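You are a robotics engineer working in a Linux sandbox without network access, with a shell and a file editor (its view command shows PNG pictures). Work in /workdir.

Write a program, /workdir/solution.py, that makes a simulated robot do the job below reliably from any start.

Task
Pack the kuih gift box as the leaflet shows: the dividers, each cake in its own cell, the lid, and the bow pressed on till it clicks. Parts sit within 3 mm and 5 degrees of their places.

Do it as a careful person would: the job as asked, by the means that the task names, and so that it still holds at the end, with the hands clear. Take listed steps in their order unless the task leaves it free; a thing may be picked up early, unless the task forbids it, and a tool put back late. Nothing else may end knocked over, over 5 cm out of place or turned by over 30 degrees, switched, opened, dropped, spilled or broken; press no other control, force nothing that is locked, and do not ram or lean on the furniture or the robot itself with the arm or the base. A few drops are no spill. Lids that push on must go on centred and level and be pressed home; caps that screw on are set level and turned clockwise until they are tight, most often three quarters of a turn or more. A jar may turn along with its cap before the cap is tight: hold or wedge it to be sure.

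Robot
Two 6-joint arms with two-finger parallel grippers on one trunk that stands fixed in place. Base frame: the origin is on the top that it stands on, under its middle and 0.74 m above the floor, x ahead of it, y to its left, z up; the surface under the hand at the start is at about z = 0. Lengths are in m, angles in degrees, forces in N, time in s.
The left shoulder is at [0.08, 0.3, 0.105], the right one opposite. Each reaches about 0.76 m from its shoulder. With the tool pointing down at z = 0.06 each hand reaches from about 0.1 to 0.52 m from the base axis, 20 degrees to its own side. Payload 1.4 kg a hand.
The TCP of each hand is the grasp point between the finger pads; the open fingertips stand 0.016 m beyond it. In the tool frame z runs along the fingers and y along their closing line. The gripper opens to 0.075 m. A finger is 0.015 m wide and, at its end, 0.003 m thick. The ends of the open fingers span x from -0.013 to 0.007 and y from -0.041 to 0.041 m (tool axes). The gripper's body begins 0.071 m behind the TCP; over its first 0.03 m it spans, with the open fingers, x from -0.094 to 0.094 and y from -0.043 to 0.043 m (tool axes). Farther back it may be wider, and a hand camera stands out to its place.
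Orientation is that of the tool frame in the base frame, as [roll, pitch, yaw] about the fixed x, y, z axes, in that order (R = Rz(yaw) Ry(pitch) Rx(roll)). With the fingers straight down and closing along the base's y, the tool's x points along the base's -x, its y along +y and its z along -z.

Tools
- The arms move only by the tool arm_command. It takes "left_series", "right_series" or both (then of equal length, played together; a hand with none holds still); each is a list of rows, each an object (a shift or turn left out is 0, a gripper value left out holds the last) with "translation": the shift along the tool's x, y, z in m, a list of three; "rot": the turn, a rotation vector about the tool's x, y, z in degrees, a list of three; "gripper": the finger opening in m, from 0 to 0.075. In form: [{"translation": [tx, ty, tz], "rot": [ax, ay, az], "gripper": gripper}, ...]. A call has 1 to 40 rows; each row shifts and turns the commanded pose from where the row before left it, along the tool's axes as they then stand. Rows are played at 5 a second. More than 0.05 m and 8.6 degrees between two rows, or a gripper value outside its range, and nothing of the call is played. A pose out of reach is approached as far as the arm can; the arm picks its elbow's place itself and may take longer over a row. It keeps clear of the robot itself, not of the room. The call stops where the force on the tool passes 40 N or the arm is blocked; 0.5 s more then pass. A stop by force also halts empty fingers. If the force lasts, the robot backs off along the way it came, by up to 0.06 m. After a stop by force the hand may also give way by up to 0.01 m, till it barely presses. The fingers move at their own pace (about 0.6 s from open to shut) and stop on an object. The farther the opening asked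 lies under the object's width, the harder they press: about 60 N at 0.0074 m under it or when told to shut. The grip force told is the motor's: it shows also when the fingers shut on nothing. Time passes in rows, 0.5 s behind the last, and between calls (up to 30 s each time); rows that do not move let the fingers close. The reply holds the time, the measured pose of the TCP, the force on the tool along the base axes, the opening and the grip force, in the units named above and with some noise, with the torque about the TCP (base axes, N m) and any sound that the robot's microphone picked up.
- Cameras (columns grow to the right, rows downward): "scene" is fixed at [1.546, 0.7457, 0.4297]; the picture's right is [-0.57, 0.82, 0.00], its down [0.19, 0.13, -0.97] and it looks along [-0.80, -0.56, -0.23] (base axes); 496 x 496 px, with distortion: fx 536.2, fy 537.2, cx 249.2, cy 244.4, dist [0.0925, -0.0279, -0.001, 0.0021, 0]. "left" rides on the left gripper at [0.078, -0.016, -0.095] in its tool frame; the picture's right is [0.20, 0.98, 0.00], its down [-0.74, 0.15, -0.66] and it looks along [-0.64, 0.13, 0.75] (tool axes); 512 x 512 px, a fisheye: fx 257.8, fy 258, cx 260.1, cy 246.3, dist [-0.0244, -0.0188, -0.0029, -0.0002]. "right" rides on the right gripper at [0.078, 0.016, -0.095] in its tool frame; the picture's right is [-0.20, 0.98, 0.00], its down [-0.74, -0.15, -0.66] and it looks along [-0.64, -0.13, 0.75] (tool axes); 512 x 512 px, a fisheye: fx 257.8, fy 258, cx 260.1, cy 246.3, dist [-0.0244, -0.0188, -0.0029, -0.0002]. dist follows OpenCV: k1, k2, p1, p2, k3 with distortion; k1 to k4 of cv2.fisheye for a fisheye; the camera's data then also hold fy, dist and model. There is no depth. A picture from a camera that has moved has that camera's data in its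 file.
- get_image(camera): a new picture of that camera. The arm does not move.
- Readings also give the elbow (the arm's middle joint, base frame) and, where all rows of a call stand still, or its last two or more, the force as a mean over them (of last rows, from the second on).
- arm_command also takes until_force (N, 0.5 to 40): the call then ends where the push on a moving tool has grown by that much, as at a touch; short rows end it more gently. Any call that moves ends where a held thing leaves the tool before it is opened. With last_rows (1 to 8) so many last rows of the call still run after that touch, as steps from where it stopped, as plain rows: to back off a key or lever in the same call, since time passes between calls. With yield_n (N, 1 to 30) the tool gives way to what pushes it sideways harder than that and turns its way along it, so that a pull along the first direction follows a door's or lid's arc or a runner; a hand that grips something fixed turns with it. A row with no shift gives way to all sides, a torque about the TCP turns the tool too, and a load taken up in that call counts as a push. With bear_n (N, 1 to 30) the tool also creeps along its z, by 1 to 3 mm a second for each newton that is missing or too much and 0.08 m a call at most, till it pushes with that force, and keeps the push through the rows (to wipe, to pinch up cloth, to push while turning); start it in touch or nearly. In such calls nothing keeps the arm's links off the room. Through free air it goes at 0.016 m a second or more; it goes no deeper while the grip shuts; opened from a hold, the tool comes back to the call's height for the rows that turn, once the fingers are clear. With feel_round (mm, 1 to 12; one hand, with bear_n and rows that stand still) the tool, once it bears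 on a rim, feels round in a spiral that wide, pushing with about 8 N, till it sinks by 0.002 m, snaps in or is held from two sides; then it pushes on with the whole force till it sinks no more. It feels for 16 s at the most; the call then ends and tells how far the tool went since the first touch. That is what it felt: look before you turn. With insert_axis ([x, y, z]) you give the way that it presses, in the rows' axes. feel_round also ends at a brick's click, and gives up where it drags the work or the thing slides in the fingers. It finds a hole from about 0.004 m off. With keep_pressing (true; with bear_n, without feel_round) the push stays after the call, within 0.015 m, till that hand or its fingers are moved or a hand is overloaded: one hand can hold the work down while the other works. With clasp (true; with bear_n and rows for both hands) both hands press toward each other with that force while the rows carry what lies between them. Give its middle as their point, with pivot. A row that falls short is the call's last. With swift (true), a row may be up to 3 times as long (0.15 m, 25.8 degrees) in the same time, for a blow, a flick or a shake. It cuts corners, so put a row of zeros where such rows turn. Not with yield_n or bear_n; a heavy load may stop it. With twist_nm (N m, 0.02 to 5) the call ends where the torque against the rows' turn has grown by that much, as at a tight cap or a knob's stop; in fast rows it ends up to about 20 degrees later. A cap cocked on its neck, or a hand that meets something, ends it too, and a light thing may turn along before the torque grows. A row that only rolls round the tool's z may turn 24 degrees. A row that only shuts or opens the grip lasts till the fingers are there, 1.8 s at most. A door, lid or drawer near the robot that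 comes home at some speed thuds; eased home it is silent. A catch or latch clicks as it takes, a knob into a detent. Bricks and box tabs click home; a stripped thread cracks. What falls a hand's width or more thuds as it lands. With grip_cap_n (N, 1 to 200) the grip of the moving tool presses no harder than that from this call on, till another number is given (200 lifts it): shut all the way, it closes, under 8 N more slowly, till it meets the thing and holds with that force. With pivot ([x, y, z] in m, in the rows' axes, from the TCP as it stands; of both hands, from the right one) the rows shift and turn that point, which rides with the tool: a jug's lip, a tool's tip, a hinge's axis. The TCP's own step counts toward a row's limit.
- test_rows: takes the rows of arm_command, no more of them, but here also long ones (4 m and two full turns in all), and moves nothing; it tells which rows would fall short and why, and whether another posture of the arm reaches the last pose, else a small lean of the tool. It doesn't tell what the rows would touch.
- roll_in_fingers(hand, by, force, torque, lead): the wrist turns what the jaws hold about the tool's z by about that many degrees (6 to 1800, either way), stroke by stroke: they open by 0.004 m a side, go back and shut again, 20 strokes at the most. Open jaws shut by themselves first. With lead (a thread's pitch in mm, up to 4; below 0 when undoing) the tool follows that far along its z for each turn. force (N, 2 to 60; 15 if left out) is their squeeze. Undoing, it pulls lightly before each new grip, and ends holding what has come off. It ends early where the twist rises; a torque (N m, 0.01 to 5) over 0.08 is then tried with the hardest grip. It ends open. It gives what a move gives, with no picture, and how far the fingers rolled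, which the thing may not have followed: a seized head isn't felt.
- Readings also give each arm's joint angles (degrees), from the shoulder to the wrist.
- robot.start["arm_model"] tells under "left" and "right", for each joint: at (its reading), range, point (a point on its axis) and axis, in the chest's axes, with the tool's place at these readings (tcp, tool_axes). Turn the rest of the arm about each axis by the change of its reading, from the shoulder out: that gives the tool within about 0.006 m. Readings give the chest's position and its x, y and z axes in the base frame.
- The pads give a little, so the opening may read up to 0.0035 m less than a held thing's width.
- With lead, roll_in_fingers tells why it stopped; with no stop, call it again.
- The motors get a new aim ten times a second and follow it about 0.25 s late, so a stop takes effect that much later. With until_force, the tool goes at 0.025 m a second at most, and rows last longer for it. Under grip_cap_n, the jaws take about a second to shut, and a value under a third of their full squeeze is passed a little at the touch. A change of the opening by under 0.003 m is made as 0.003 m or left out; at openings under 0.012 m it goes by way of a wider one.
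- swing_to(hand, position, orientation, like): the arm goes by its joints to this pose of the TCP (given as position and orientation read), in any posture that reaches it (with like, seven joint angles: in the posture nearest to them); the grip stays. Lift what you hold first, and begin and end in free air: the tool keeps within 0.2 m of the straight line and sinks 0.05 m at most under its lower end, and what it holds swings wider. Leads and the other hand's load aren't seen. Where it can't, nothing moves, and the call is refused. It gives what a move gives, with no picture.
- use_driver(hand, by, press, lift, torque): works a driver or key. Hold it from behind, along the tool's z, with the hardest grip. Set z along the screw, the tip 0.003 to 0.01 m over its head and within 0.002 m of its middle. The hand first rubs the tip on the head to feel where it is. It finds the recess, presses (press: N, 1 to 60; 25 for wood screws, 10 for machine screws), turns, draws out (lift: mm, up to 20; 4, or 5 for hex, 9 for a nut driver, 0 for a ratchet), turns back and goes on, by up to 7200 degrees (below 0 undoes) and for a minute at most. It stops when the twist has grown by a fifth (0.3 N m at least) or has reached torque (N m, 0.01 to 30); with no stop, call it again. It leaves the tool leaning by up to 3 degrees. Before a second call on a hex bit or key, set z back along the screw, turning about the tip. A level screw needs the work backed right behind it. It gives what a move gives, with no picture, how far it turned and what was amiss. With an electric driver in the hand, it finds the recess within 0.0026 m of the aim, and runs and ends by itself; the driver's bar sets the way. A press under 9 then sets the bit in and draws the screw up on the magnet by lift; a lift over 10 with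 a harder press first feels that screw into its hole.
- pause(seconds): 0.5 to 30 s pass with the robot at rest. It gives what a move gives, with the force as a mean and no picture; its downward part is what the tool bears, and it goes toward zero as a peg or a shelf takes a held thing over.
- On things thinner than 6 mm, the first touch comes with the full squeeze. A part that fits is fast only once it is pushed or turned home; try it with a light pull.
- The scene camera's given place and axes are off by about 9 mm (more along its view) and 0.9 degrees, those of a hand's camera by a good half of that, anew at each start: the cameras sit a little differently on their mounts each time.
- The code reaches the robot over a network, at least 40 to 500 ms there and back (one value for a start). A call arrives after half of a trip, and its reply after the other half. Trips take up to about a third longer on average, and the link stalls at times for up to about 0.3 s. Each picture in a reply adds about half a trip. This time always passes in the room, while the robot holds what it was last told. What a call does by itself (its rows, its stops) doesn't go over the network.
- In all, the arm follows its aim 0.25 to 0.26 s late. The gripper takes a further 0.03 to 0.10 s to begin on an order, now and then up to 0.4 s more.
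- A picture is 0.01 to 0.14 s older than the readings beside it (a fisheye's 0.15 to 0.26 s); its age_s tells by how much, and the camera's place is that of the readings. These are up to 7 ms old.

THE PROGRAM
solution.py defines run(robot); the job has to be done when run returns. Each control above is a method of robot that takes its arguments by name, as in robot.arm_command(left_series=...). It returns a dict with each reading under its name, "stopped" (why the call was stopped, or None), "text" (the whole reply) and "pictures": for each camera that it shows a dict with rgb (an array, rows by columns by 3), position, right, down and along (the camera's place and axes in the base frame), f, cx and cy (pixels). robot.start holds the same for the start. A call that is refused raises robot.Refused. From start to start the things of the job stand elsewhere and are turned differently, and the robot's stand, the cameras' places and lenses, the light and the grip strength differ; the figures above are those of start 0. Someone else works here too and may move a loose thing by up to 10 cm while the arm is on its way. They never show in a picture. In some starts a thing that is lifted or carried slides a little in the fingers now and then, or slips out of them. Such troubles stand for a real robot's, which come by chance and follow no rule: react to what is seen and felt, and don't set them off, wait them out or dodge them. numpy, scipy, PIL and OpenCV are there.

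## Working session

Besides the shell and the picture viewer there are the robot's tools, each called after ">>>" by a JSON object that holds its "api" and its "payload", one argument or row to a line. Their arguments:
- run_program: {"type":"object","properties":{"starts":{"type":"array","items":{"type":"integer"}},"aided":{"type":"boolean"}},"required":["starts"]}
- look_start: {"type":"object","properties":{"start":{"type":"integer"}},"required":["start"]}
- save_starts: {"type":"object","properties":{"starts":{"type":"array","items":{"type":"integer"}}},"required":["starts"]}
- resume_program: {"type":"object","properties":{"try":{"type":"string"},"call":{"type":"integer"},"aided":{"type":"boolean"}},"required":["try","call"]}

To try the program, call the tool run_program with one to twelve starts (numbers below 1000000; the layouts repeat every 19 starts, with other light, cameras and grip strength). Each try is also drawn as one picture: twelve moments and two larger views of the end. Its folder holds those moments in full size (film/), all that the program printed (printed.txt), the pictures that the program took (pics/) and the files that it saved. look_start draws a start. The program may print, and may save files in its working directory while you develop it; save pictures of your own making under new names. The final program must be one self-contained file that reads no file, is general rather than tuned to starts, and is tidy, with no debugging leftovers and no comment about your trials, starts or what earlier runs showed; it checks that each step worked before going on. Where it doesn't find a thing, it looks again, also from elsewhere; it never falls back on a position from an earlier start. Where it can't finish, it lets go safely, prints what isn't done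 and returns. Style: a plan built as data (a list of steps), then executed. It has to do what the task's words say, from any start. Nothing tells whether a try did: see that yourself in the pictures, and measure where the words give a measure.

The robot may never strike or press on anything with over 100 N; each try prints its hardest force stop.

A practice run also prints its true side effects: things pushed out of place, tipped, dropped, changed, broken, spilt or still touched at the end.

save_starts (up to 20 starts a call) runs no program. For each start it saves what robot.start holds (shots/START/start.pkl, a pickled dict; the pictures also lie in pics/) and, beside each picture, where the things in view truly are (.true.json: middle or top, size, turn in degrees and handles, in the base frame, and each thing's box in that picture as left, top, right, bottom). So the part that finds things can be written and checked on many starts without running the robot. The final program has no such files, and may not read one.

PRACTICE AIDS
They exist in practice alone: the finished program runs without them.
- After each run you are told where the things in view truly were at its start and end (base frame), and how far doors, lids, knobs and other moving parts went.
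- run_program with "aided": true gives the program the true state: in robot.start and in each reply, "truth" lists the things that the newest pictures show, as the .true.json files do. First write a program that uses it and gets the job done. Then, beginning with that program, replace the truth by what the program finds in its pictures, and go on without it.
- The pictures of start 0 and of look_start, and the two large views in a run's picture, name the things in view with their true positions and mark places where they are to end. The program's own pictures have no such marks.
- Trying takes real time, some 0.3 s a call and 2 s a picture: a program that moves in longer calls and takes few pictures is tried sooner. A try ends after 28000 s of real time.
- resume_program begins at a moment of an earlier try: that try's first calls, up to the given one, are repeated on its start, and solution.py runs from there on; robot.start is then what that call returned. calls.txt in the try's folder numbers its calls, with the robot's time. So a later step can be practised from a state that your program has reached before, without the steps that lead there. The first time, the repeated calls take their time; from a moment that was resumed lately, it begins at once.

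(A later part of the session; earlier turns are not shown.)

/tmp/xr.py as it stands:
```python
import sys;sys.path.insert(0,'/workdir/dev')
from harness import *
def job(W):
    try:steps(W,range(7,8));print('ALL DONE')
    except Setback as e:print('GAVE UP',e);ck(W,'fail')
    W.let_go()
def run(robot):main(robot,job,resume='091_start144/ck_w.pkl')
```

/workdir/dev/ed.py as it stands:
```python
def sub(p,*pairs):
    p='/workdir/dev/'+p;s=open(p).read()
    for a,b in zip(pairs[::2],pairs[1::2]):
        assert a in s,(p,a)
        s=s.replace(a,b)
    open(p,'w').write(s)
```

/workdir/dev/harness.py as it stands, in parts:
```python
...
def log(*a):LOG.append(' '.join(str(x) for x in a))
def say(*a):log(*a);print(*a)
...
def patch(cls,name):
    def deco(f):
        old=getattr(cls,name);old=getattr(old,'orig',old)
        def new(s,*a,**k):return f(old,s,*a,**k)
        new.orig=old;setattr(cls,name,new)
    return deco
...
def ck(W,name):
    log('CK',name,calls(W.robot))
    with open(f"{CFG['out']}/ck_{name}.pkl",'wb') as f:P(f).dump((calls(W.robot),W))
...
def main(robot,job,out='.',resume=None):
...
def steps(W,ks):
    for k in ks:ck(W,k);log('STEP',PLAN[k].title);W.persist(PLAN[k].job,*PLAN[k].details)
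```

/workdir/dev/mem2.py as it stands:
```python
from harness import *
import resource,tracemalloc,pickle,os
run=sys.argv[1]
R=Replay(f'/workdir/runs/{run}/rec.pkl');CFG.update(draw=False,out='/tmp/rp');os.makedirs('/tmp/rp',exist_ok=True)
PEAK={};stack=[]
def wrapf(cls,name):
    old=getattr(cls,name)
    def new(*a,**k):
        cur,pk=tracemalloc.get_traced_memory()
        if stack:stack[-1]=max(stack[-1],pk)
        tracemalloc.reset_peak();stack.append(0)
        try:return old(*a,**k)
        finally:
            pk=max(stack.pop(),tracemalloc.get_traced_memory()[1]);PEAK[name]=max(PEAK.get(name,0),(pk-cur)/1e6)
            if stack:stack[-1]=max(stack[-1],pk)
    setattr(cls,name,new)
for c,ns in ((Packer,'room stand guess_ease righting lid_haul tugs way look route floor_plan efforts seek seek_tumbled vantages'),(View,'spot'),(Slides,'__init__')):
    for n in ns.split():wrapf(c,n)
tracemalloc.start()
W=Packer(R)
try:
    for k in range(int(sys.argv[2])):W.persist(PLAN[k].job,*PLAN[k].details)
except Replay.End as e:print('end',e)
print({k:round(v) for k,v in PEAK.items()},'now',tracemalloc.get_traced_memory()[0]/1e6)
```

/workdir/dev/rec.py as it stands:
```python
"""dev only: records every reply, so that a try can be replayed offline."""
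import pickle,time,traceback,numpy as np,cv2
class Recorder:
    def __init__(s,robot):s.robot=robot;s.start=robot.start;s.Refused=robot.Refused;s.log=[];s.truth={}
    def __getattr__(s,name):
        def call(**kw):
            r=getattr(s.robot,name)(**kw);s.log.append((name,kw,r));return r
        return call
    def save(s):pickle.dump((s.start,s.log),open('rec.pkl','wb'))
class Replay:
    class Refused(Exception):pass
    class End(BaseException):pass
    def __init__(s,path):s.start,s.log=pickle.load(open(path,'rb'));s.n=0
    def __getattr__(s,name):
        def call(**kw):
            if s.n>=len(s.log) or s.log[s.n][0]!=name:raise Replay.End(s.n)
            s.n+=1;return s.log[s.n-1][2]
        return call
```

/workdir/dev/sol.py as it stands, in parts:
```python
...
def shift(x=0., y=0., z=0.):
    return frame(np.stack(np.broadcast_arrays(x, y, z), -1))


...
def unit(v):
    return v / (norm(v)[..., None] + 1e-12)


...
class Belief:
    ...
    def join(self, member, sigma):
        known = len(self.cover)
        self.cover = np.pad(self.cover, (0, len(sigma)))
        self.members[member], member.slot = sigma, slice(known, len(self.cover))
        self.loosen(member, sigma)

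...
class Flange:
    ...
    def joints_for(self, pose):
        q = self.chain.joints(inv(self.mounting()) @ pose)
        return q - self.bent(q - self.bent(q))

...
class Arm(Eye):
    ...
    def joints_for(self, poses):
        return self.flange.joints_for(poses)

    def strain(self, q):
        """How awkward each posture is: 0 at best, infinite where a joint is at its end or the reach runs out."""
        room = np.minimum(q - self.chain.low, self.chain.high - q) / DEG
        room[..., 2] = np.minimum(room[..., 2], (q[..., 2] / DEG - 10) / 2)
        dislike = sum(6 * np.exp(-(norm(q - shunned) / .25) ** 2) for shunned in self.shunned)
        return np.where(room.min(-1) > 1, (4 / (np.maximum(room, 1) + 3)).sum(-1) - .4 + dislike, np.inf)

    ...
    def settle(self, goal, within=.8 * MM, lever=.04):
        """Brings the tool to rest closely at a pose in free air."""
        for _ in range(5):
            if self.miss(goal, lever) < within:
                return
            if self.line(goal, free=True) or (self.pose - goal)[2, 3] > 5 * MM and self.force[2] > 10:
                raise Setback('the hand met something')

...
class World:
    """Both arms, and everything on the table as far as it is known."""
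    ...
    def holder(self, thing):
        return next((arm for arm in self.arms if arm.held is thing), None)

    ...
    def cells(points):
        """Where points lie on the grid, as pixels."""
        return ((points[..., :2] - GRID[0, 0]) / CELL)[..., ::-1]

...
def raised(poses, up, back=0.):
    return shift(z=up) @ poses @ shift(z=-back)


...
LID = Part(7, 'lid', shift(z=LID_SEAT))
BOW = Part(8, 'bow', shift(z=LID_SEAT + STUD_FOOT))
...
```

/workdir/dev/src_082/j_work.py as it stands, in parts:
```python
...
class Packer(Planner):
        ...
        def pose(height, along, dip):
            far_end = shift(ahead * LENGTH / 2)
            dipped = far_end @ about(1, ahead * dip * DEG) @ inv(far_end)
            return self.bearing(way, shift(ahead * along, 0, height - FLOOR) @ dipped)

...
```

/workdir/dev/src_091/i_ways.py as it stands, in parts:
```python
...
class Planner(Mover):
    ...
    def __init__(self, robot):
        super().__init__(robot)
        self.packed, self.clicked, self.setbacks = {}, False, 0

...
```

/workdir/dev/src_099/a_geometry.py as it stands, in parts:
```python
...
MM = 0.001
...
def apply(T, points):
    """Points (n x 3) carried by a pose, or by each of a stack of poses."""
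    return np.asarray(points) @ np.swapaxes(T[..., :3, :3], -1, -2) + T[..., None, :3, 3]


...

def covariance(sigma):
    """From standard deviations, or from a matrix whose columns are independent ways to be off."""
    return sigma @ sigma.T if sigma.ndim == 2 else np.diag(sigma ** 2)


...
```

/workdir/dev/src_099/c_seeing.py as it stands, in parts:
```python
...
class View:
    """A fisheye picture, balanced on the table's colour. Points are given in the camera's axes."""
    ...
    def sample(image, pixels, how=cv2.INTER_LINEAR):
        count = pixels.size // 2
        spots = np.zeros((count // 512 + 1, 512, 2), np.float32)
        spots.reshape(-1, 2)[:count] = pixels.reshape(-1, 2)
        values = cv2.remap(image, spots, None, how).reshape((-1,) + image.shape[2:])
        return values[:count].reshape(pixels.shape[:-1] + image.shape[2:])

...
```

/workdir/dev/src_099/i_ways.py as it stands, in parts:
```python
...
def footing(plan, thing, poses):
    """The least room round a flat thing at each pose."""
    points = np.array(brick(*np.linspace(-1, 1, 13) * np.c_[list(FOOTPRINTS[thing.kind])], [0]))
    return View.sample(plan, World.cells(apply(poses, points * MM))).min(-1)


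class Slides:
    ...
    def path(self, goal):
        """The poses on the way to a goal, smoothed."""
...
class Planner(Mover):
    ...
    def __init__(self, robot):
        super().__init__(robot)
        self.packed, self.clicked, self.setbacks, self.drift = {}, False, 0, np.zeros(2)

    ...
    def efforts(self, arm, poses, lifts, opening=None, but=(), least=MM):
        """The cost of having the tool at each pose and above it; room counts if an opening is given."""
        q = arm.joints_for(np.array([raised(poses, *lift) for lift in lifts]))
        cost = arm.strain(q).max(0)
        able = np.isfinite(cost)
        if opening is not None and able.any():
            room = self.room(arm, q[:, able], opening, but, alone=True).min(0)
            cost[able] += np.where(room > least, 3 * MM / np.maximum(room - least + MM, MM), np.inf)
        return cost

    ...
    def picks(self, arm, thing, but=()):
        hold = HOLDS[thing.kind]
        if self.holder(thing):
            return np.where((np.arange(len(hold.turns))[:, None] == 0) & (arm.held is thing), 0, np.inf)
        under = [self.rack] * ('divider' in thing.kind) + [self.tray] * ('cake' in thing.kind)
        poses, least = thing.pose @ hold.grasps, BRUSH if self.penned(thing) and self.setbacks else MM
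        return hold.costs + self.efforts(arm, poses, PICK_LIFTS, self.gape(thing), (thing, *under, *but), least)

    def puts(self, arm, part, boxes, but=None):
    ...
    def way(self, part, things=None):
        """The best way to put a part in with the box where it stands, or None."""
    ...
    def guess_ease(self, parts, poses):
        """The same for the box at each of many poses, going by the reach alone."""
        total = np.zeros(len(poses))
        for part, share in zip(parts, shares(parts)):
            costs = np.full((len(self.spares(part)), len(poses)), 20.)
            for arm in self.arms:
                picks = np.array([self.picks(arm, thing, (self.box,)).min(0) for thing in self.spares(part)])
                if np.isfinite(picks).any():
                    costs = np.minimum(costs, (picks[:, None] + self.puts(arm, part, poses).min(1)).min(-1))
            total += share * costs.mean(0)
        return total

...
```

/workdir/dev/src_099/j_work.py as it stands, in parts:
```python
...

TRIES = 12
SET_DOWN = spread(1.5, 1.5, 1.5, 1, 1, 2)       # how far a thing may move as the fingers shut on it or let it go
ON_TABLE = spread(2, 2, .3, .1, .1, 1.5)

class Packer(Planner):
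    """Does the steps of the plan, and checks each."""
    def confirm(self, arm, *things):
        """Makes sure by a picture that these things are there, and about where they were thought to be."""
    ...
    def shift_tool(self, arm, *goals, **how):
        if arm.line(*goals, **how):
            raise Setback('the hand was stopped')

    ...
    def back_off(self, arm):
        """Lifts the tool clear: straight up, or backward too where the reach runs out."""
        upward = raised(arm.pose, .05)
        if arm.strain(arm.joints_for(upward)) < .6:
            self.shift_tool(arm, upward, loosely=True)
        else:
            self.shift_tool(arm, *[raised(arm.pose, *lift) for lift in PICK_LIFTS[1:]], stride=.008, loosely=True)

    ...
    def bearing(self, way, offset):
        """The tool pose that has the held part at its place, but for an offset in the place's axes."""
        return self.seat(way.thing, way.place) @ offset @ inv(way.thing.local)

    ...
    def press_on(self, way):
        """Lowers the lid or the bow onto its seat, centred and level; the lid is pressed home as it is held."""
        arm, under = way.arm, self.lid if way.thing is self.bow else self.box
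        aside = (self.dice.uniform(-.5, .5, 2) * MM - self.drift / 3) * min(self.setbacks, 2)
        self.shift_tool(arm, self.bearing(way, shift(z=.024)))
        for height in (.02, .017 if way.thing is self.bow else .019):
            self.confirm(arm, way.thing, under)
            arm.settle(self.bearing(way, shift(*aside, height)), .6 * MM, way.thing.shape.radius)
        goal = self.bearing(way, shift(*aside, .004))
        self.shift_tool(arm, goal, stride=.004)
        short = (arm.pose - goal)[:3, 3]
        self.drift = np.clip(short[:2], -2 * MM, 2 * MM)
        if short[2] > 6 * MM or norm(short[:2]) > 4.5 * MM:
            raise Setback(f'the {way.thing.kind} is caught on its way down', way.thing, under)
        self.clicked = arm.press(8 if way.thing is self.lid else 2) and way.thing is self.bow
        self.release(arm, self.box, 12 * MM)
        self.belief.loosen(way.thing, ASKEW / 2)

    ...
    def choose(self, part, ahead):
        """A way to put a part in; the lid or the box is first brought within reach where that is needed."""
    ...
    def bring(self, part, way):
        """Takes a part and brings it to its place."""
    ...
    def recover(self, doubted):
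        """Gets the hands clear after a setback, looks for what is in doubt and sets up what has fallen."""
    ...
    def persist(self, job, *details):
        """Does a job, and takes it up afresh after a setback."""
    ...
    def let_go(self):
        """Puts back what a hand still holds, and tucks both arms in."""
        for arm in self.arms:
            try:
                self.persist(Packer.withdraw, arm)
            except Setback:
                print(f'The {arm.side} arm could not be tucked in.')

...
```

```bash
cd /workdir/dev; cat harness.py xdrop2.py xr.py; cat mem1.py
```

```text
"""dev: runs a function on a Packer with logging, drawn pictures, checkpoints and a recording."""
import sys,os,time,traceback,pickle,copy;sys.path.insert(0,'/workdir/dev')
import sol,dbg,cv2,numpy as np
from sol import *
from rec import Recorder,Replay
np.set_printoptions(precision=1,suppress=True,linewidth=200)
U=spread(1,1,1,1,1,1)
AGE=sol.PICTURE_AGE;sol.PICTURE_AGE=0
PARTS=DIVIDERS+CAKES+[LID,BOW]
LOG=[];CFG=dict(out='.',draw=True,base=0)
def log(*a):LOG.append(' '.join(str(x) for x in a))
def say(*a):log(*a);print(*a)
def calls(R):return CFG['base']+(len(R.log) if isinstance(R,Recorder) else R.n)
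def patch(cls,name):
    def deco(f):
        old=getattr(cls,name);old=getattr(old,'orig',old)
        def new(s,*a,**k):return f(old,s,*a,**k)
        new.orig=old;setattr(cls,name,new)
    return deco
@patch(World,'look')
def _(f,W,arm,*wanted):
    r=f(W,arm,*wanted)
    log('look',W.looks,arm.side,dbg.tracks(W,wanted) if wanted else '','MISSED '+','.join(dbg.short(t) for t in W.things if t.missed) if any(t.missed for t in W.things) else '', 'inhand %s'%(untwist(arm.held.local)/U) if arm.held else '')
    if CFG.get('poses'):LOG[-1]+=' | '+' '.join('%s %s t%.0f y%.0f m%.2f'%(dbg.short(t),(t.pose@shift(z=.014))[:3,3]*1e3,np.arccos(min(t.pose[2,2],1))/DEG,yaw_of(t.pose)/DEG,t.merit) for t in (wanted or [])[:1])
    elif any(t.tumbled for t in wanted):LOG[-1]+=' | '+' '.join('%s t%.0f y%.0f m%.2f'%((t.pose@shift(z=.014))[:3,3]*1e3,np.arccos(min(t.pose[2,2],1))/DEG,yaw_of(t.pose)/DEG,t.merit) for t in wanted[:1])
    if CFG['draw']:cv2.imwrite(f"{CFG['out']}/L{W.looks:03d}.jpg",dbg.draw(W,arm,sol),[1,88])
    return r
@patch(World,'forget')
def _(f,W):
    if W.looks:say('RESURVEY',[round(np.mean(a.merits or [0]),2) for a in W.arms],*[a.flange.errors[3:6]/DEG for a in W.arms])
    f(W)
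@patch(World,'judge')
def _(f,W,arm,node,*a):
    m=f(W,arm,node,*a);node.latest=dbg.Brief(m);return m
@patch(Arm,'send')
def _(f,a,poses,grip=None,**kw):
    try:r=f(a,poses,grip,**kw);return r
    except Exception as e:r=repr(e);raise
    finally:
        if 'r' in locals():
            e=a.told(a.reply)
            ex=[x for x in a.reply['text'].split('\n') if not x.startswith(('left','right','time','chest'))]
            log(' ',calls(a.robot),'t%.0f'%a.reply['time'],a.side[0],len(poses),'p',a.pose[:3,3]*1e3,'lag',(poses[-1]-e)[:3,3]*1e3,'F',a.force,'w%.1f g%.1f'%(a.opening*1e3,a.reply[a.side+'_grip_force']),r or '',' '.join(ex)[:200])
@patch(Arm,'follow')
def _(f,a,path,stride,**kw):
    r=f(a,path,stride,**kw);g=a.chain.tool(np.array(path[-1]));e=a.chain.tool(a.q)
    LOG[-1]+=' miss %s %.1f'%((e-g)[:3,3]*1e3,sol.apart(e,g)[1]/DEG);return r
@patch(Setback,'__init__')
def _(f,e,*a):
    f(e,*a);log('SETBACK',a[0])
class P(pickle.Pickler):
    def persistent_id(s,o):
        if isinstance(o,(Recorder,Replay)):return 'robot'
        if isinstance(o,(View,Match)):return 'none'
        if isinstance(o,Shape):return 'none'
        if isinstance(o,Part):return PARTS.index(o) if o in PARTS else None
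        if isinstance(o,dict) and 'pictures' in o:return 'reply'
def ck(W,name):
    log('CK',name,calls(W.robot))
    with open(f"{CFG['out']}/ck_{name}.pkl",'wb') as f:P(f).dump((calls(W.robot),W))
def load(path,R):
    class Un(pickle.Unpickler):
        def persistent_load(s,i):return PARTS[i] if isinstance(i,int) else dict(robot=R,none=None,reply=R.start)[i]
    CFG['base'],W=Un(open(path,'rb')).load()
    for t in W.things:t.shape,t.bulk,t.family=(TOPS if t.parent is W.box and t.kind in TOPS else SHAPES)[t.kind],BULKS[t.kind],t.kind.split()[-1]
    W.setbacks=0;W.drift=np.zeros(2)
    if isinstance(W.belief.members,list):W.belief.members=dict.fromkeys(W.belief.members)
    for a in W.arms:a.merits=getattr(a,'merits',[])
    for t in W.things:t.home=getattr(t,'home',None);t.taken_at=getattr(t,'taken_at',t.home);t.seen=t.seen or -2;t.taken_from=getattr(t,'taken_from',None);t.tumbled=getattr(t,'tumbled',False);t.shape=TUMBLED[t.kind] if t.tumbled else t.shape
    for t in W.things:t.sights={};t.stood=getattr(t,'stood',np.eye(4));t.facing=getattr(t,'facing',np.zeros(2));t.period=PERIODS.get(t.kind,90)*DEG
    for a in W.arms:a.shunned=getattr(a,'shunned',[])
    return W
def main(robot,job,out='.',resume=None):
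    CFG.update(out=out,base=0);LOG.clear();sol.PICTURE_AGE=0 if isinstance(robot,Replay) else AGE
    R=robot if isinstance(robot,Replay) else Recorder(robot);W=load('/workdir/runs/'+resume,R) if resume else Packer(R);t0=time.time()
    try:job(W)
    except Replay.End as e:print('replay ends at',e)
    except Exception:
        print(traceback.format_exc()[-(60 if 'too many' in traceback.format_exc()[-40:] else 500):])
    if R is not robot and 'truth' in robot.start and len(W.packed)>9:
        import score
        try:say(score.score(robot.get_image(camera='scene')['truth']))
        except Exception as e:print('no score',repr(e))
    print('real %.0fs cpu %.0fs looks %d calls %d'%(time.time()-t0,time.process_time(),W.looks,calls(R)))
    open(out+'/log.txt','w').write('\n'.join(LOG)+'\n')
    if R is not robot:R.save();ck(W,'end')
    return W
def err(W,way):return untwist(inv(W.box.pose@way.place)@way.thing.pose)/U
@patch(Packer,'way')
def _(f,W,step,things=None):
    w=f(W,step,things)
    if things is None:log('WAY',step.kind,w and '%s %.1f tilt %.0f at %s'%(w.arm.side,w.cost,np.arccos(-w.grasp[2,2])/DEG,w.grasp[:3,3]*1e3))
    return w
@patch(Packer,'sits')
def _(f,W,step,*a):
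    t=W.packed.get(step)
    if t is None or t.parent is not W.box:return f(W,step,*a)
    last=[t.pose];put=t.put
    t.put=lambda *x:(last.append(t.pose),put(*x))
    try:r=f(W,step,*a)
    finally:del t.put
    T=inv(W.seat(t,step.place))@(last[-1] if len(last)>1 else t.pose)
    log('SITS',step.kind,r,T[:3,3]*1e3,'%.1f %.1f'%(np.arccos(min(T[2,2],1))/DEG,wrap(yaw_of(T),np.pi/2)/DEG));return r
@patch(Packer,'stand')
def _(f,W,steps,*a):
    t=time.process_time();r=f(W,steps,*a)
    log('STAND',len(steps),r and '%s %s %.0f -> %s %.0f rel %.0f'%(r[0].arm.side,r[0].path[0,:2,3]*1e3,yaw_of(r[0].path[0])/DEG,r[0].path[-1,:2,3]*1e3,yaw_of(r[0].path[-1])/DEG,r[1]/DEG),'%.0fs'%(time.process_time()-t));return r
def told(h):return h and '%s %s turn %.0f tilt %.0f at %s by %s'%(dbg.short(h.thing),h.arm.side,yaw_of(inv(h.path[0])@h.path[-1])/DEG,np.arccos(-h.poses[0,2,2])/DEG,h.grasp[:2,3]*1e3,(h.path[-1]-h.path[0])[:2,3]*1e3)
@patch(Packer,'lid_haul')
def _(f,W,*but):
    h=f(W,*but);log('HAUL',len(but),'lack %.0f'%(1e3*W.lid_lack(W.lid.pose)),told(h));return h
@patch(Packer,'tugs')
def _(f,W,*but):
    hs=f(W,*but);log('TUGS',len(but),np.array([1e3*W.too_far(d.pose) for d in W.contents(W.rack)]),' | '.join(told(h) for h in hs));return hs
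def steps(W,ks):
    for k in ks:ck(W,k);log('STEP',PLAN[k].title);W.persist(PLAN[k].job,*PLAN[k].details)
import sys;sys.path.insert(0,'/workdir/dev')
from harness import *
DONE=set();rng=np.random.default_rng()
@patch(Mover,'go')
def _(f,W,arm,goal,grip=None):
    t=arm.held
    if t is None or t.family!='cake' or t.tumbled or t in DONE:return f(W,arm,goal,grip)
    DONE.add(t)
    if rng.random()>PROB:return f(W,arm,goal,grip)
    route=W.route(arm,goal);R=W.robot
    for q in route[:-1]:arm.follow([q],.025,free=True)
    def cmd(**kw):
        rows=kw[arm.side+'_series'];i=int(rng.uniform(.1,.9)*len(rows));rows[i]['gripper']=.04
        kw[arm.side+'_series']=rows[:i+3]
        del R.arm_command;r=R.arm_command(**kw);r['stopped']='forced drop';return r
    R.arm_command=cmd
    arm.follow([route[-1]],.025,free=True)
    tr=[x for x in R.get_image(camera=arm.side)['truth']+R.get_image(camera='scene')['truth'] if 'cake' in x['name'] and x['name'].split()[0]==t.kind.split()[0]]
    x=min(tr,key=lambda x:norm(arm.pose[:2,3]-x['centre'][:2]))
    say('DROP',t.kind,x['tilt'],'box',(inv(W.box.pose)@np.r_[x['centre'],1])[:3]*1e3,'tray',(inv(W.tray.pose)@np.r_[x['centre'],1])[:2]*1e3)
    raise Setback('forced drop')
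@patch(Packer,'righting')
def _(f,W,cake):
    a,g,goal=r=f(W,cake);log('RIGHT',cake.kind,'tilt %.0f %s pick %.0f put %.0f -> %.0f at %s'%(np.arccos(cake.pose[2,2])/DEG,a.side,np.arccos(-(cake.pose@g)[2,2])/DEG,np.arccos(-goal[2,2])/DEG,np.arccos((goal@inv(g))[2,2])/DEG,goal[:3,3]*1e3));return r
def job(W):
    try:steps(W,range(K0,K1));print('ALL DONE')
    except Setback as e:print('GAVE UP',e);ck(W,'fail')
    W.let_go()
def run(robot):main(robot,job,resume=RESUME)
import sys;sys.path.insert(0,'/workdir/dev')
from harness import *
def job(W):
    try:steps(W,range(K0,K1));print('ALL DONE')
    except Setback as e:print('GAVE UP',e);ck(W,'fail')
    W.let_go()
def run(robot):main(robot,job,resume='RUN/ck_K0.pkl')
from harness import *
import resource,tracemalloc,pickle
R=Replay('/workdir/runs/100_start166/rec.pkl');W=load('/workdir/runs/100_start167/ck_13.pkl',R)
c=[t for t in W.things if t.kind=='red cake'][0]
c.tumble();c.put(None,shift(.381,.014,.017)@about(2,float(sys.argv[1]))@about(0,100*DEG)@shift(z=-.013),ASKEW)
print('rss',resource.getrusage(0).ru_maxrss/1e3)
t=time.process_time()
try:a,g,goal=W.righting(c);print(a.side,(c.pose@g)[:3,3],g[:3,3]*1e3)
except Setback as e:print(e)
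print('rss',resource.getrusage(0).ru_maxrss/1e3,'cpu',time.process_time()-t)
```

```bash
cd /workdir/dev; cat > p_.py <<'EOF'
from ed import sub
sub('src/a_geometry.py','''def covariance(sigma):''','''def piecemeal(function, stack, size=300):
    """Applies a function to a long stack a piece at a time, which spares memory."""
    return np.concatenate([function(piece) for piece in np.array_split(stack, len(stack) // size + 1)])


def covariance(sigma):''')
sub('src/i_ways.py','''    return View.sample(plan, World.cells(apply(poses, points * MM))).min(-1)''',
'''    return piecemeal(lambda some: View.sample(plan, World.cells(apply(some, points * MM))).min(-1), poses)''',
'''        q = arm.joints_for(np.array([raised(poses, *lift) for lift in lifts]))
        cost = arm.strain(q).max(0)
        able = np.isfinite(cost)
        if opening is not None and able.any():
            room = self.room(arm, q[:, able], opening, but, alone=True).min(0)
''','''        q = np.stack([arm.joints_for(raised(poses, *lift)) for lift in lifts], -2)
        cost = arm.strain(q).max(-1)
        able = np.isfinite(cost)
        if opening is not None and able.any():
            room = piecemeal(lambda some: self.room(arm, some, opening, but, alone=True).min(-1), q[able])
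''',
'''                    costs = np.minimum(costs, (picks[:, None] + self.puts(arm, part, poses).min(1)).min(-1))''',
'''                    puts = piecemeal(lambda some: self.puts(arm, part, some).min(1), poses)
                    costs = np.minimum(costs, (picks[:, None] + puts).min(-1))''')
EOF
python3 p_.py; python3 build.py; grep -n "def sample" -A12 src/c_seeing.py; time python3 mem2.py 100_start166 12; python3 mem1.py 0
```

```text
62:    def sample(image, pixels, how=cv2.INTER_LINEAR):
63-        count = pixels.size // 2
64-        spots = np.zeros((count // 512 + 1, 512, 2), np.float32)
65-        spots.reshape(-1, 2)[:count] = pixels.reshape(-1, 2)
66-        values = cv2.remap(image, spots, None, how).reshape((-1,) + image.shape[2:])
67-        return values[:count].reshape(pixels.shape[:-1] + image.shape[2:])
68-
69-    def sees(self, pixels):
70-        return self.sample(self.clear, pixels, cv2.INTER_NEAREST) > 0
71-
72-    def cover(self, shape, pose, margin=3):
73-        """Marks the pixels as hidden that a shape stands in front of."""
74-        t = np.linspace(0, 1, 16)[:, None, None]
RESURVEY [np.float64(0.87), np.float64(0.61)] [ 2.7 -1.1  1.8] [ 3.7 -0.  -0.6]
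Setback: the pink cake does not sit right
{'room': 16, 'route': 5, 'spot': 62, 'seek': 62, 'look': 94, 'floor_plan': 6, 'efforts': 33, 'tugs': 6, '__init__': 55, 'guess_ease': 41, 'way': 16, 'stand': 56, 'vantages': 3, 'lid_haul': 8} now 67.479128
rss 213.212
right [0.4 0.  0. ] [ 0.   7.4 21.2]
rss 331.94 cpu 2.465344118
real	2m0.470s
user	2m10.187s
sys	0m0.559s
```

```bash
cd /workdir/dev; cat bw2.py; python3 bw2.py 100_start161; cat dv.py
```

```text
"""bw2.py RUN...: estimated against true bow-to-stud offset, at the looks before the bow goes down"""
from harness import *
import os,io,contextlib
CFG.update(draw=False,out='/tmp/rp');os.makedirs('/tmp/rp',exist_ok=True)
old=World.look
def look(W,arm,*w):
    r=old(W,arm,*w)
    if arm.held is W.bow and W.lid in w and W.bow.pose[2,3]<.075:
        tr={x['name']:np.array(x['centre']) for x in W.robot.log[W.robot.n-1][2]['truth'] if 'centre' in x}
        u=unit((arm.pose[:3,3]-arm.chain.base)[:2]);Rm=np.array([[*u,0],[-u[1],u[0],0],[0,0,1]])
        est=Rm@(apply(W.bow.pose,[(0,0,.018)])[0]-apply(W.lid.pose,[(0,0,.016)])[0])*1e3
        true=Rm@(tr['ribbon bow']-tr['clear lid'])*1e3
        OUT.append(np.r_[true-est,np.arccos(-arm.pose[2,2])/DEG])
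    return r
World.look=look
for run in sys.argv[1:]:
    OUT=[]
    if not os.path.exists(f'/workdir/runs/{run}/ck_29.pkl'):continue
    R=Replay(f'/workdir/runs/{run}/rec.pkl');W=load(f'/workdir/runs/{run}/ck_29.pkl',R);R.n=CFG['base']
    try:
        with contextlib.redirect_stdout(io.StringIO()):W.persist(PLAN[29].job,*PLAN[29].details)
    except (Replay.End,Setback) as e:pass
    O=np.array(OUT);print(run,len(O),'true-est',O.mean(0).round(1),O.std(0)[:3].round(1) if len(O)>2 else '')
100_start161 14 true-est [ 0.   0.2 -0.3 36.2] [0.4 0.4 0.3]
"""dv.py RUN k: estimated against true divider-to-box pose at the looks before it goes down"""
from harness import *
import os,io,contextlib
CFG.update(draw=False,out='/tmp/rp');os.makedirs('/tmp/rp',exist_ok=True)
old=World.look
def look(W,arm,*w):
    r=old(W,arm,*w);d=arm.held
    if d and d.family=='divider' and W.box in w and d.pose[2,3]<.046:
        tr=W.robot.log[W.robot.n-1][2]['truth'];b=[x for x in tr if 'box' in x['name']][0];mid=apply(d.pose,[(0,0,.011)])[0]
        t=min([x for x in tr if 'divider' in x['name']],key=lambda x:norm(np.array(x['centre'])-mid))
        u=d.pose[:2,0]*np.sign(d.pose[:2,0]@(mid-arm.chain.base)[:2]);Rm=np.array([[*u,0],[-u[1],u[0],0],[0,0,1]])
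        est=Rm@(mid-apply(W.box.pose,[(0,0,.019)])[0])*1e3;true=Rm@(np.array(t['centre'])-b['centre'])*1e3
        print('L%d'%W.looks,'est',est,'true-est',true-est,'yaw est %.1f true %.0f'%(wrap(yaw_of(d.pose)-yaw_of(W.box.pose),np.pi/2)/DEG,wrap(t['yaw']-b['yaw'],90)),'tilt est %.1f'%(np.arccos(d.pose[2,2])/DEG),t['tilt'],t['foot_top_z'],'box',b['centre'][:2],b['yaw'])
    return r
World.look=look
run,k=sys.argv[1],int(sys.argv[2])
R=Replay(f'/workdir/runs/{run}/rec.pkl');W=load(f'/workdir/runs/{run}/ck_{k}.pkl',R);R.n=CFG['base']
try:W.persist(PLAN[k].job,*PLAN[k].details)
except (Replay.End,Setback) as e:print('end',e)
```

```bash
cd /workdir/dev; grep -B9 "SETBACK the bow is caught" ../runs/100_start161/log.txt | sed 's/lag \[[^]]*\] //; s/  */ /g; s/\[ /[/g' | cut -c1-170 | head -64
```

```text
 507 t882 l 3 p [376.9 288.7 89.7] F [-0.2 -0.9 0.1] w44.1 g8.0 miss [0.3 -0.5 0.1] 0.2
 508 t883 l 3 p [376.9 289.9 89.6] F [-1.8 0.1 -1.2] w44.1 g8.2 miss [0.3 0.2 0. ] 0.3
look 153 left bow:57,86/206/4215/99 lid:89,93/1573/3039/123 inhand [11.3 0. 24.1 -166.1 -21.9 52.4]
 510 t886 l 3 p [377.2 289.8 85. ] F [-0.6 -0.1 0.4] w44.1 g8.6 miss [0.5 -0.1 -1.5] 0.3
 511 t887 l 3 p [375.9 290.2 87.5] F [2.4 0. -0.3] w44.1 g8.2 miss [-0.8 -0.6 1. ] 0.2
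 512 t888 l 3 p [377.7 289.5 87.7] F [-1.4 -0.4 0.2] w44.1 g8.1 miss [1.1 0.5 1.2] 0.4
 513 t889 l 3 p [374.7 290.4 84.9] F [0.3 0.2 0.1] w44.1 g8.3 miss [-2. -0.4 -1.5] 0.4
 514 t891 l 3 p [377.8 290.2 85.8] F [-0.1 0.3 -0.9] w44.1 g8.2 miss [1.1 0.3 -0.6] 0.2
 515 t893 l 6 p [381.4 290. 79.9] F [1.1 -0.4 1.7] w44.4 g5.2 miss [4.9 0.1 6.1] 1.3
SETBACK the bow is caught on its way down
--
 540 t954 l 5 p [376.5 290.7 94.9] F [4.8 1.2 1.8] w44.9 g8.0 miss [1.1 0. -0.2] 0.3
look 160 left bow:67,96/208/4276/98 lid:91,96/1598/3270/125 inhand [12.1 0. 25.6 171.7 0. -54. ]
 542 t956 l 3 p [377.3 290. 93.1] F [2.3 0.7 0.8] w45.2 g7.9 miss [1.4 0.6 2. ] 0.2
 543 t958 l 3 p [376.4 289.5 92.4] F [2.5 0.2 0.5] w45.2 g7.7 miss [0.4 0.2 1.2] 0.2
 544 t959 l 3 p [375.9 289.3 91.7] F [1.3 0.8 0.7] w45.2 g8.0 miss [-0.1 -0. 0.5] 0.2
look 161 left bow:69,96/210/4282/96 lid:87,93/1590/3080/128 inhand [12.1 0. 25.6 171.7 0. -54. ]
 546 t962 l 3 p [375.5 289.2 86.3] F [-1.4 -0.1 0.1] w45.2 g8.0 miss [-0.5 0.5 -1.7] 0.4
 547 t963 l 3 p [375.8 289.6 87.6] F [1.5 -0.3 -0.3] w45.2 g7.7 miss [-0.2 0.3 -0.5] 0.2
 548 t965 l 7 p [379.9 289.4 82.2] F [0.8 0. 4.6] w45.2 g7.5 miss [4.2 -0.4 6.8] 1.3
SETBACK the bow is caught on its way down
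--
look 166 left bow:86,94/172/3386/111 inhand [8.8 -0. 26.4 -169.9 -22.4 42. ]
 574 t1026 l 24 p [377.1 289.4 122. ] F [2.5 -0.9 1. ] w34.8 g3.4 miss [1.5 0.8 1.2] 0.5
look 167 left bow:79,100/172/3346/104 lid:81,96/1680/3208/133 inhand [8.7 -0. 26.5 -170. -22.4 41.7]
 576 t1029 l 5 p [375.1 288.3 93.2] F [1.8 0.7 1.3] w43.8 g7.3 miss [-0.2 -1.3 -1.6] 0.3
look 168 left bow:73,89/200/4255/100 lid:91,96/1564/3087/137 inhand [8.6 -0. 26.5 -170.1 -22.4 41.4]
 578 t1032 l 3 p [377.5 289.3 90.3] F [-2.5 -0. 0. ] w44.1 g6.9 miss [0.1 0.2 -0.6] 0.1
look 169 left bow:63,93/204/4266/98 lid:93,96/1585/3134/140 inhand [8.6 -0. 26.5 -170.1 -22.4 41.3]
 580 t1034 l 3 p [377.3 289.4 87.1] F [-1.4 -0.5 -0.6] w44.1 g6.3 miss [-0.3 0.2 -0.7] 0.3
 581 t1036 l 6 p [383.8 289.9 82.2] F [5.2 1.7 3.4] w44.4 g6.9 miss [6.6 0.2 6.8] 1.6
SETBACK the bow is caught on its way down
--
 612 t1104 l 3 p [374.7 289. 88. ] F [-3.1 -0.2 -1.9] w44.1 g6.7 miss [-2.2 -0.3 -2.6] 0.8
 613 t1106 l 3 p [376.4 289.2 92.4] F [0.6 0.1 -0.8] w44.1 g6.3 miss [-0.3 -0.1 1.6] 0.2
look 177 left bow:62,74/208/4018/93 lid:85,91/1566/3024/118 inhand [14.8 0.1 23.7 -161.3 -21.2 63.4]
 615 t1108 l 3 p [377.9 289. 88.6] F [-0.1 0.5 2.3] w44.1 g7.1 miss [1.2 -0.3 0.7] 0.3
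 616 t1110 l 3 p [377.8 289.3 88.6] F [0.6 0.2 0.6] w44.1 g6.5 miss [1.2 -0.1 0.7] 0.2
 617 t1111 l 3 p [376.5 290.2 88.1] F [2.6 0.5 1. ] w44.1 g6.4 miss [-0.1 0.7 0.2] 0.3
 618 t1112 l 3 p [375.9 289.3 87.4] F [-1.5 -0. -0.8] w44.1 g7.0 miss [-0.8 0. -0.4] 0.3
 619 t1113 l 3 p [376.1 290.2 86.3] F [-1.6 0.1 -0.6] w44.1 g6.8 miss [-0.7 0.2 -1.5] 0.3
 620 t1115 l 6 p [383. 289.4 84.5] F [-0.6 0.7 3.4] w44.1 g6.7 miss [6.7 -0.2 9.2] 1.9
SETBACK the bow is caught on its way down
--
 649 t1183 l 3 p [375.9 287.9 91.2] F [1.2 0. 0.2] w44.1 g6.5 miss [0.7 -0.7 -0. ] 0.2
 650 t1184 l 3 p [374.3 289. 90.2] F [2.9 -0. 0.7] w44.1 g7.1 miss [-0.9 0.4 -1. ] 0.2
look 185 left bow:64,91/208/4126/98 lid:87,93/1591/2884/123 inhand [12.1 0.1 25.7 -165.6 -21.8 53.5]
 652 t1186 l 3 p [375.6 289. 87.7] F [-0.2 0.3 1.5] w44.1 g6.8 miss [0.5 0.2 -0.6] 0.4
 653 t1188 l 3 p [374. 288.5 86.4] F [-2.3 0.1 -1. ] w44.1 g7.0 miss [-1.1 0.5 -1.7] 0.4
 654 t1189 l 3 p [374.7 288.6 87.1] F [1.6 -0.7 -0.3] w44.1 g6.8 miss [-0.5 0.1 -1.1] 0.4
 655 t1190 l 3 p [375.6 289.4 89.7] F [2.1 -0.9 0.3] w44.1 g6.9 miss [0.5 0.8 1.4] 0.5
 656 t1192 l 3 p [374.4 290.1 87.1] F [-1.8 0.9 -0.6] w44.1 g7.1 miss [-0.8 0.6 -1.1] 0.2
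 657 t1194 l 6 p [378.8 289.1 81.9] F [-1.8 -1.4 2.2] w44.4 g7.1 miss [3.9 0.4 6.4] 1.3
SETBACK the bow is caught on its way down
--
 684 t1258 l 3 p [375.3 289.9 88.3] F [0.4 0.2 1.8] w44.1 g6.9 miss [-0.8 0.3 -1.7] 0.2
 685 t1259 l 3 p [374.6 289.8 88.3] F [-0.1 0.4 -1.6] w44.1 g7.0 miss [-1.5 0.1 -1.6] 0.4
 686 t1260 l 3 p [375.6 289.9 89.4] F [-0.3 0.3 -1.2] w44.1 g6.5 miss [-0.5 0.3 -0.7] 0.4
 687 t1261 l 3 p [376.5 288.5 90.9] F [0.5 0.8 -0.6] w44.1 g6.1 miss [0.5 -1.1 0.7] 0.4
 688 t1263 l 3 p [375.8 289.4 90.5] F [-0.6 -0.1 0.9] w44.1 g6.6 miss [-0.2 0.7 0.3] 0.3
look 193 left bow:62,84/208/4185/99 lid:87,94/1584/3159/128 inhand [11.5 0.1 24.7 -165.8 -21.8 53. ]
 690 t1265 l 3 p [376.4 289.6 85.9] F [0.2 -0.1 1.6] w44.1 g6.3 miss [0.3 -0.1 -1.1] 0.4
 691 t1266 l 3 p [376.1 290. 87.9] F [1.8 -0.2 -0.6] w44.1 g6.6 miss [0.1 0.3 0.8] 0.2
 692 t1268 l 7 p [382.3 289.6 80.4] F [0.5 1.5 2.8] w44.4 g6.8 miss [6.5 -0.9 5.9] 1.5
```

```bash
cd /workdir/dev; cat > p_.py <<'EOF'
from ed import sub
sub('src/j_work.py','''        """Lowers the lid or the bow onto its seat, centred and level; the lid is pressed home as it is held."""
        arm, under = way.arm, self.lid if way.thing is self.bow else self.box
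        aside = (self.dice.uniform(-.5, .5, 2) * MM - self.drift / 3) * min(self.setbacks, 2)
        self.shift_tool(arm, self.bearing(way, shift(z=.024)))
        for height in (.02, .017 if way.thing is self.bow else .019):
            self.confirm(arm, way.thing, under)
            arm.settle(self.bearing(way, shift(*aside, height)), .6 * MM, way.thing.shape.radius)
        goal = self.bearing(way, shift(*aside, .004))
        self.shift_tool(arm, goal, stride=.004)
        short = (arm.pose - goal)[:3, 3]
        self.drift = np.clip(short[:2], -2 * MM, 2 * MM)
''','''        """Lowers the lid or the bow onto its seat, centred and level; the lid is pressed home as it is held.

        A hand that bears on something gives way outward, so the bow is aimed a little short of its stud.
        """
        arm, under = way.arm, self.lid if way.thing is self.bow else self.box
        aside = self.dice.uniform(-.4, .4, 2) * MM * min(self.setbacks, 2)
        aside += unit((arm.chain.base - arm.pose[:3, 3])[:2]) * SHORT * (way.thing is self.bow)
        self.shift_tool(arm, self.bearing(way, shift(z=.024)))
        for height in (.02, .017 if way.thing is self.bow else .019):
            self.confirm(arm, way.thing, under)
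            arm.settle(shift(*aside) @ self.bearing(way, shift(z=height)), .6 * MM, way.thing.shape.radius)
        goal = shift(*aside) @ self.bearing(way, shift(z=.004))
        self.shift_tool(arm, goal, stride=.004)
        short = (arm.pose - goal)[:3, 3]
''','''TRIES = 12
''','''TRIES = 12
SHORT = 1 * MM
''')
sub('src/i_ways.py','''self.packed, self.clicked, self.setbacks, self.drift = {}, False, 0, np.zeros(2)''','''self.packed, self.clicked, self.setbacks = {}, False, 0''')
EOF
python3 p_.py
cat > xbow.py <<'EOF'
import sys;sys.path.insert(0,'/workdir/dev')
from harness import *
class Done(Exception):pass
RES={}
@patch(Arm,'press')
def _(f,a,force):
    if a.held and a.held.kind=='bow':raise Done
    return f(a,force)
def trial(W):
    try:W.bring(BOW,W.choose(BOW,[]))
    except Done:
        a=W.holder(W.bow);RES.setdefault(sol.SHORT*1e3,[]).append('.');W.back_off(a)
    except Setback as e:
        if 'caught' not in str(e):raise
        RES.setdefault(sol.SHORT*1e3,[]).append('X');W.recover(e.doubted)
def job(W):
    CFG['draw']=False
    steps(W,[0,1]);W.persist(Packer.draw_lid,[LID,BOW]);W.persist(Packer.stage,[LID,BOW]);steps(W,[28,]);ck(W,29)
    try:
        for n in range(16):
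            sol.SHORT=(0,1,2,3)[n%4]*MM;log('TRIAL',sol.SHORT)
            W.persist(trial)
    finally:say({k:''.join(v) for k,v in RES.items()})
    W.let_go()
def run(robot):main(robot,job)
EOF
python3 build.py xbow.py
```

```text
(no output)
```

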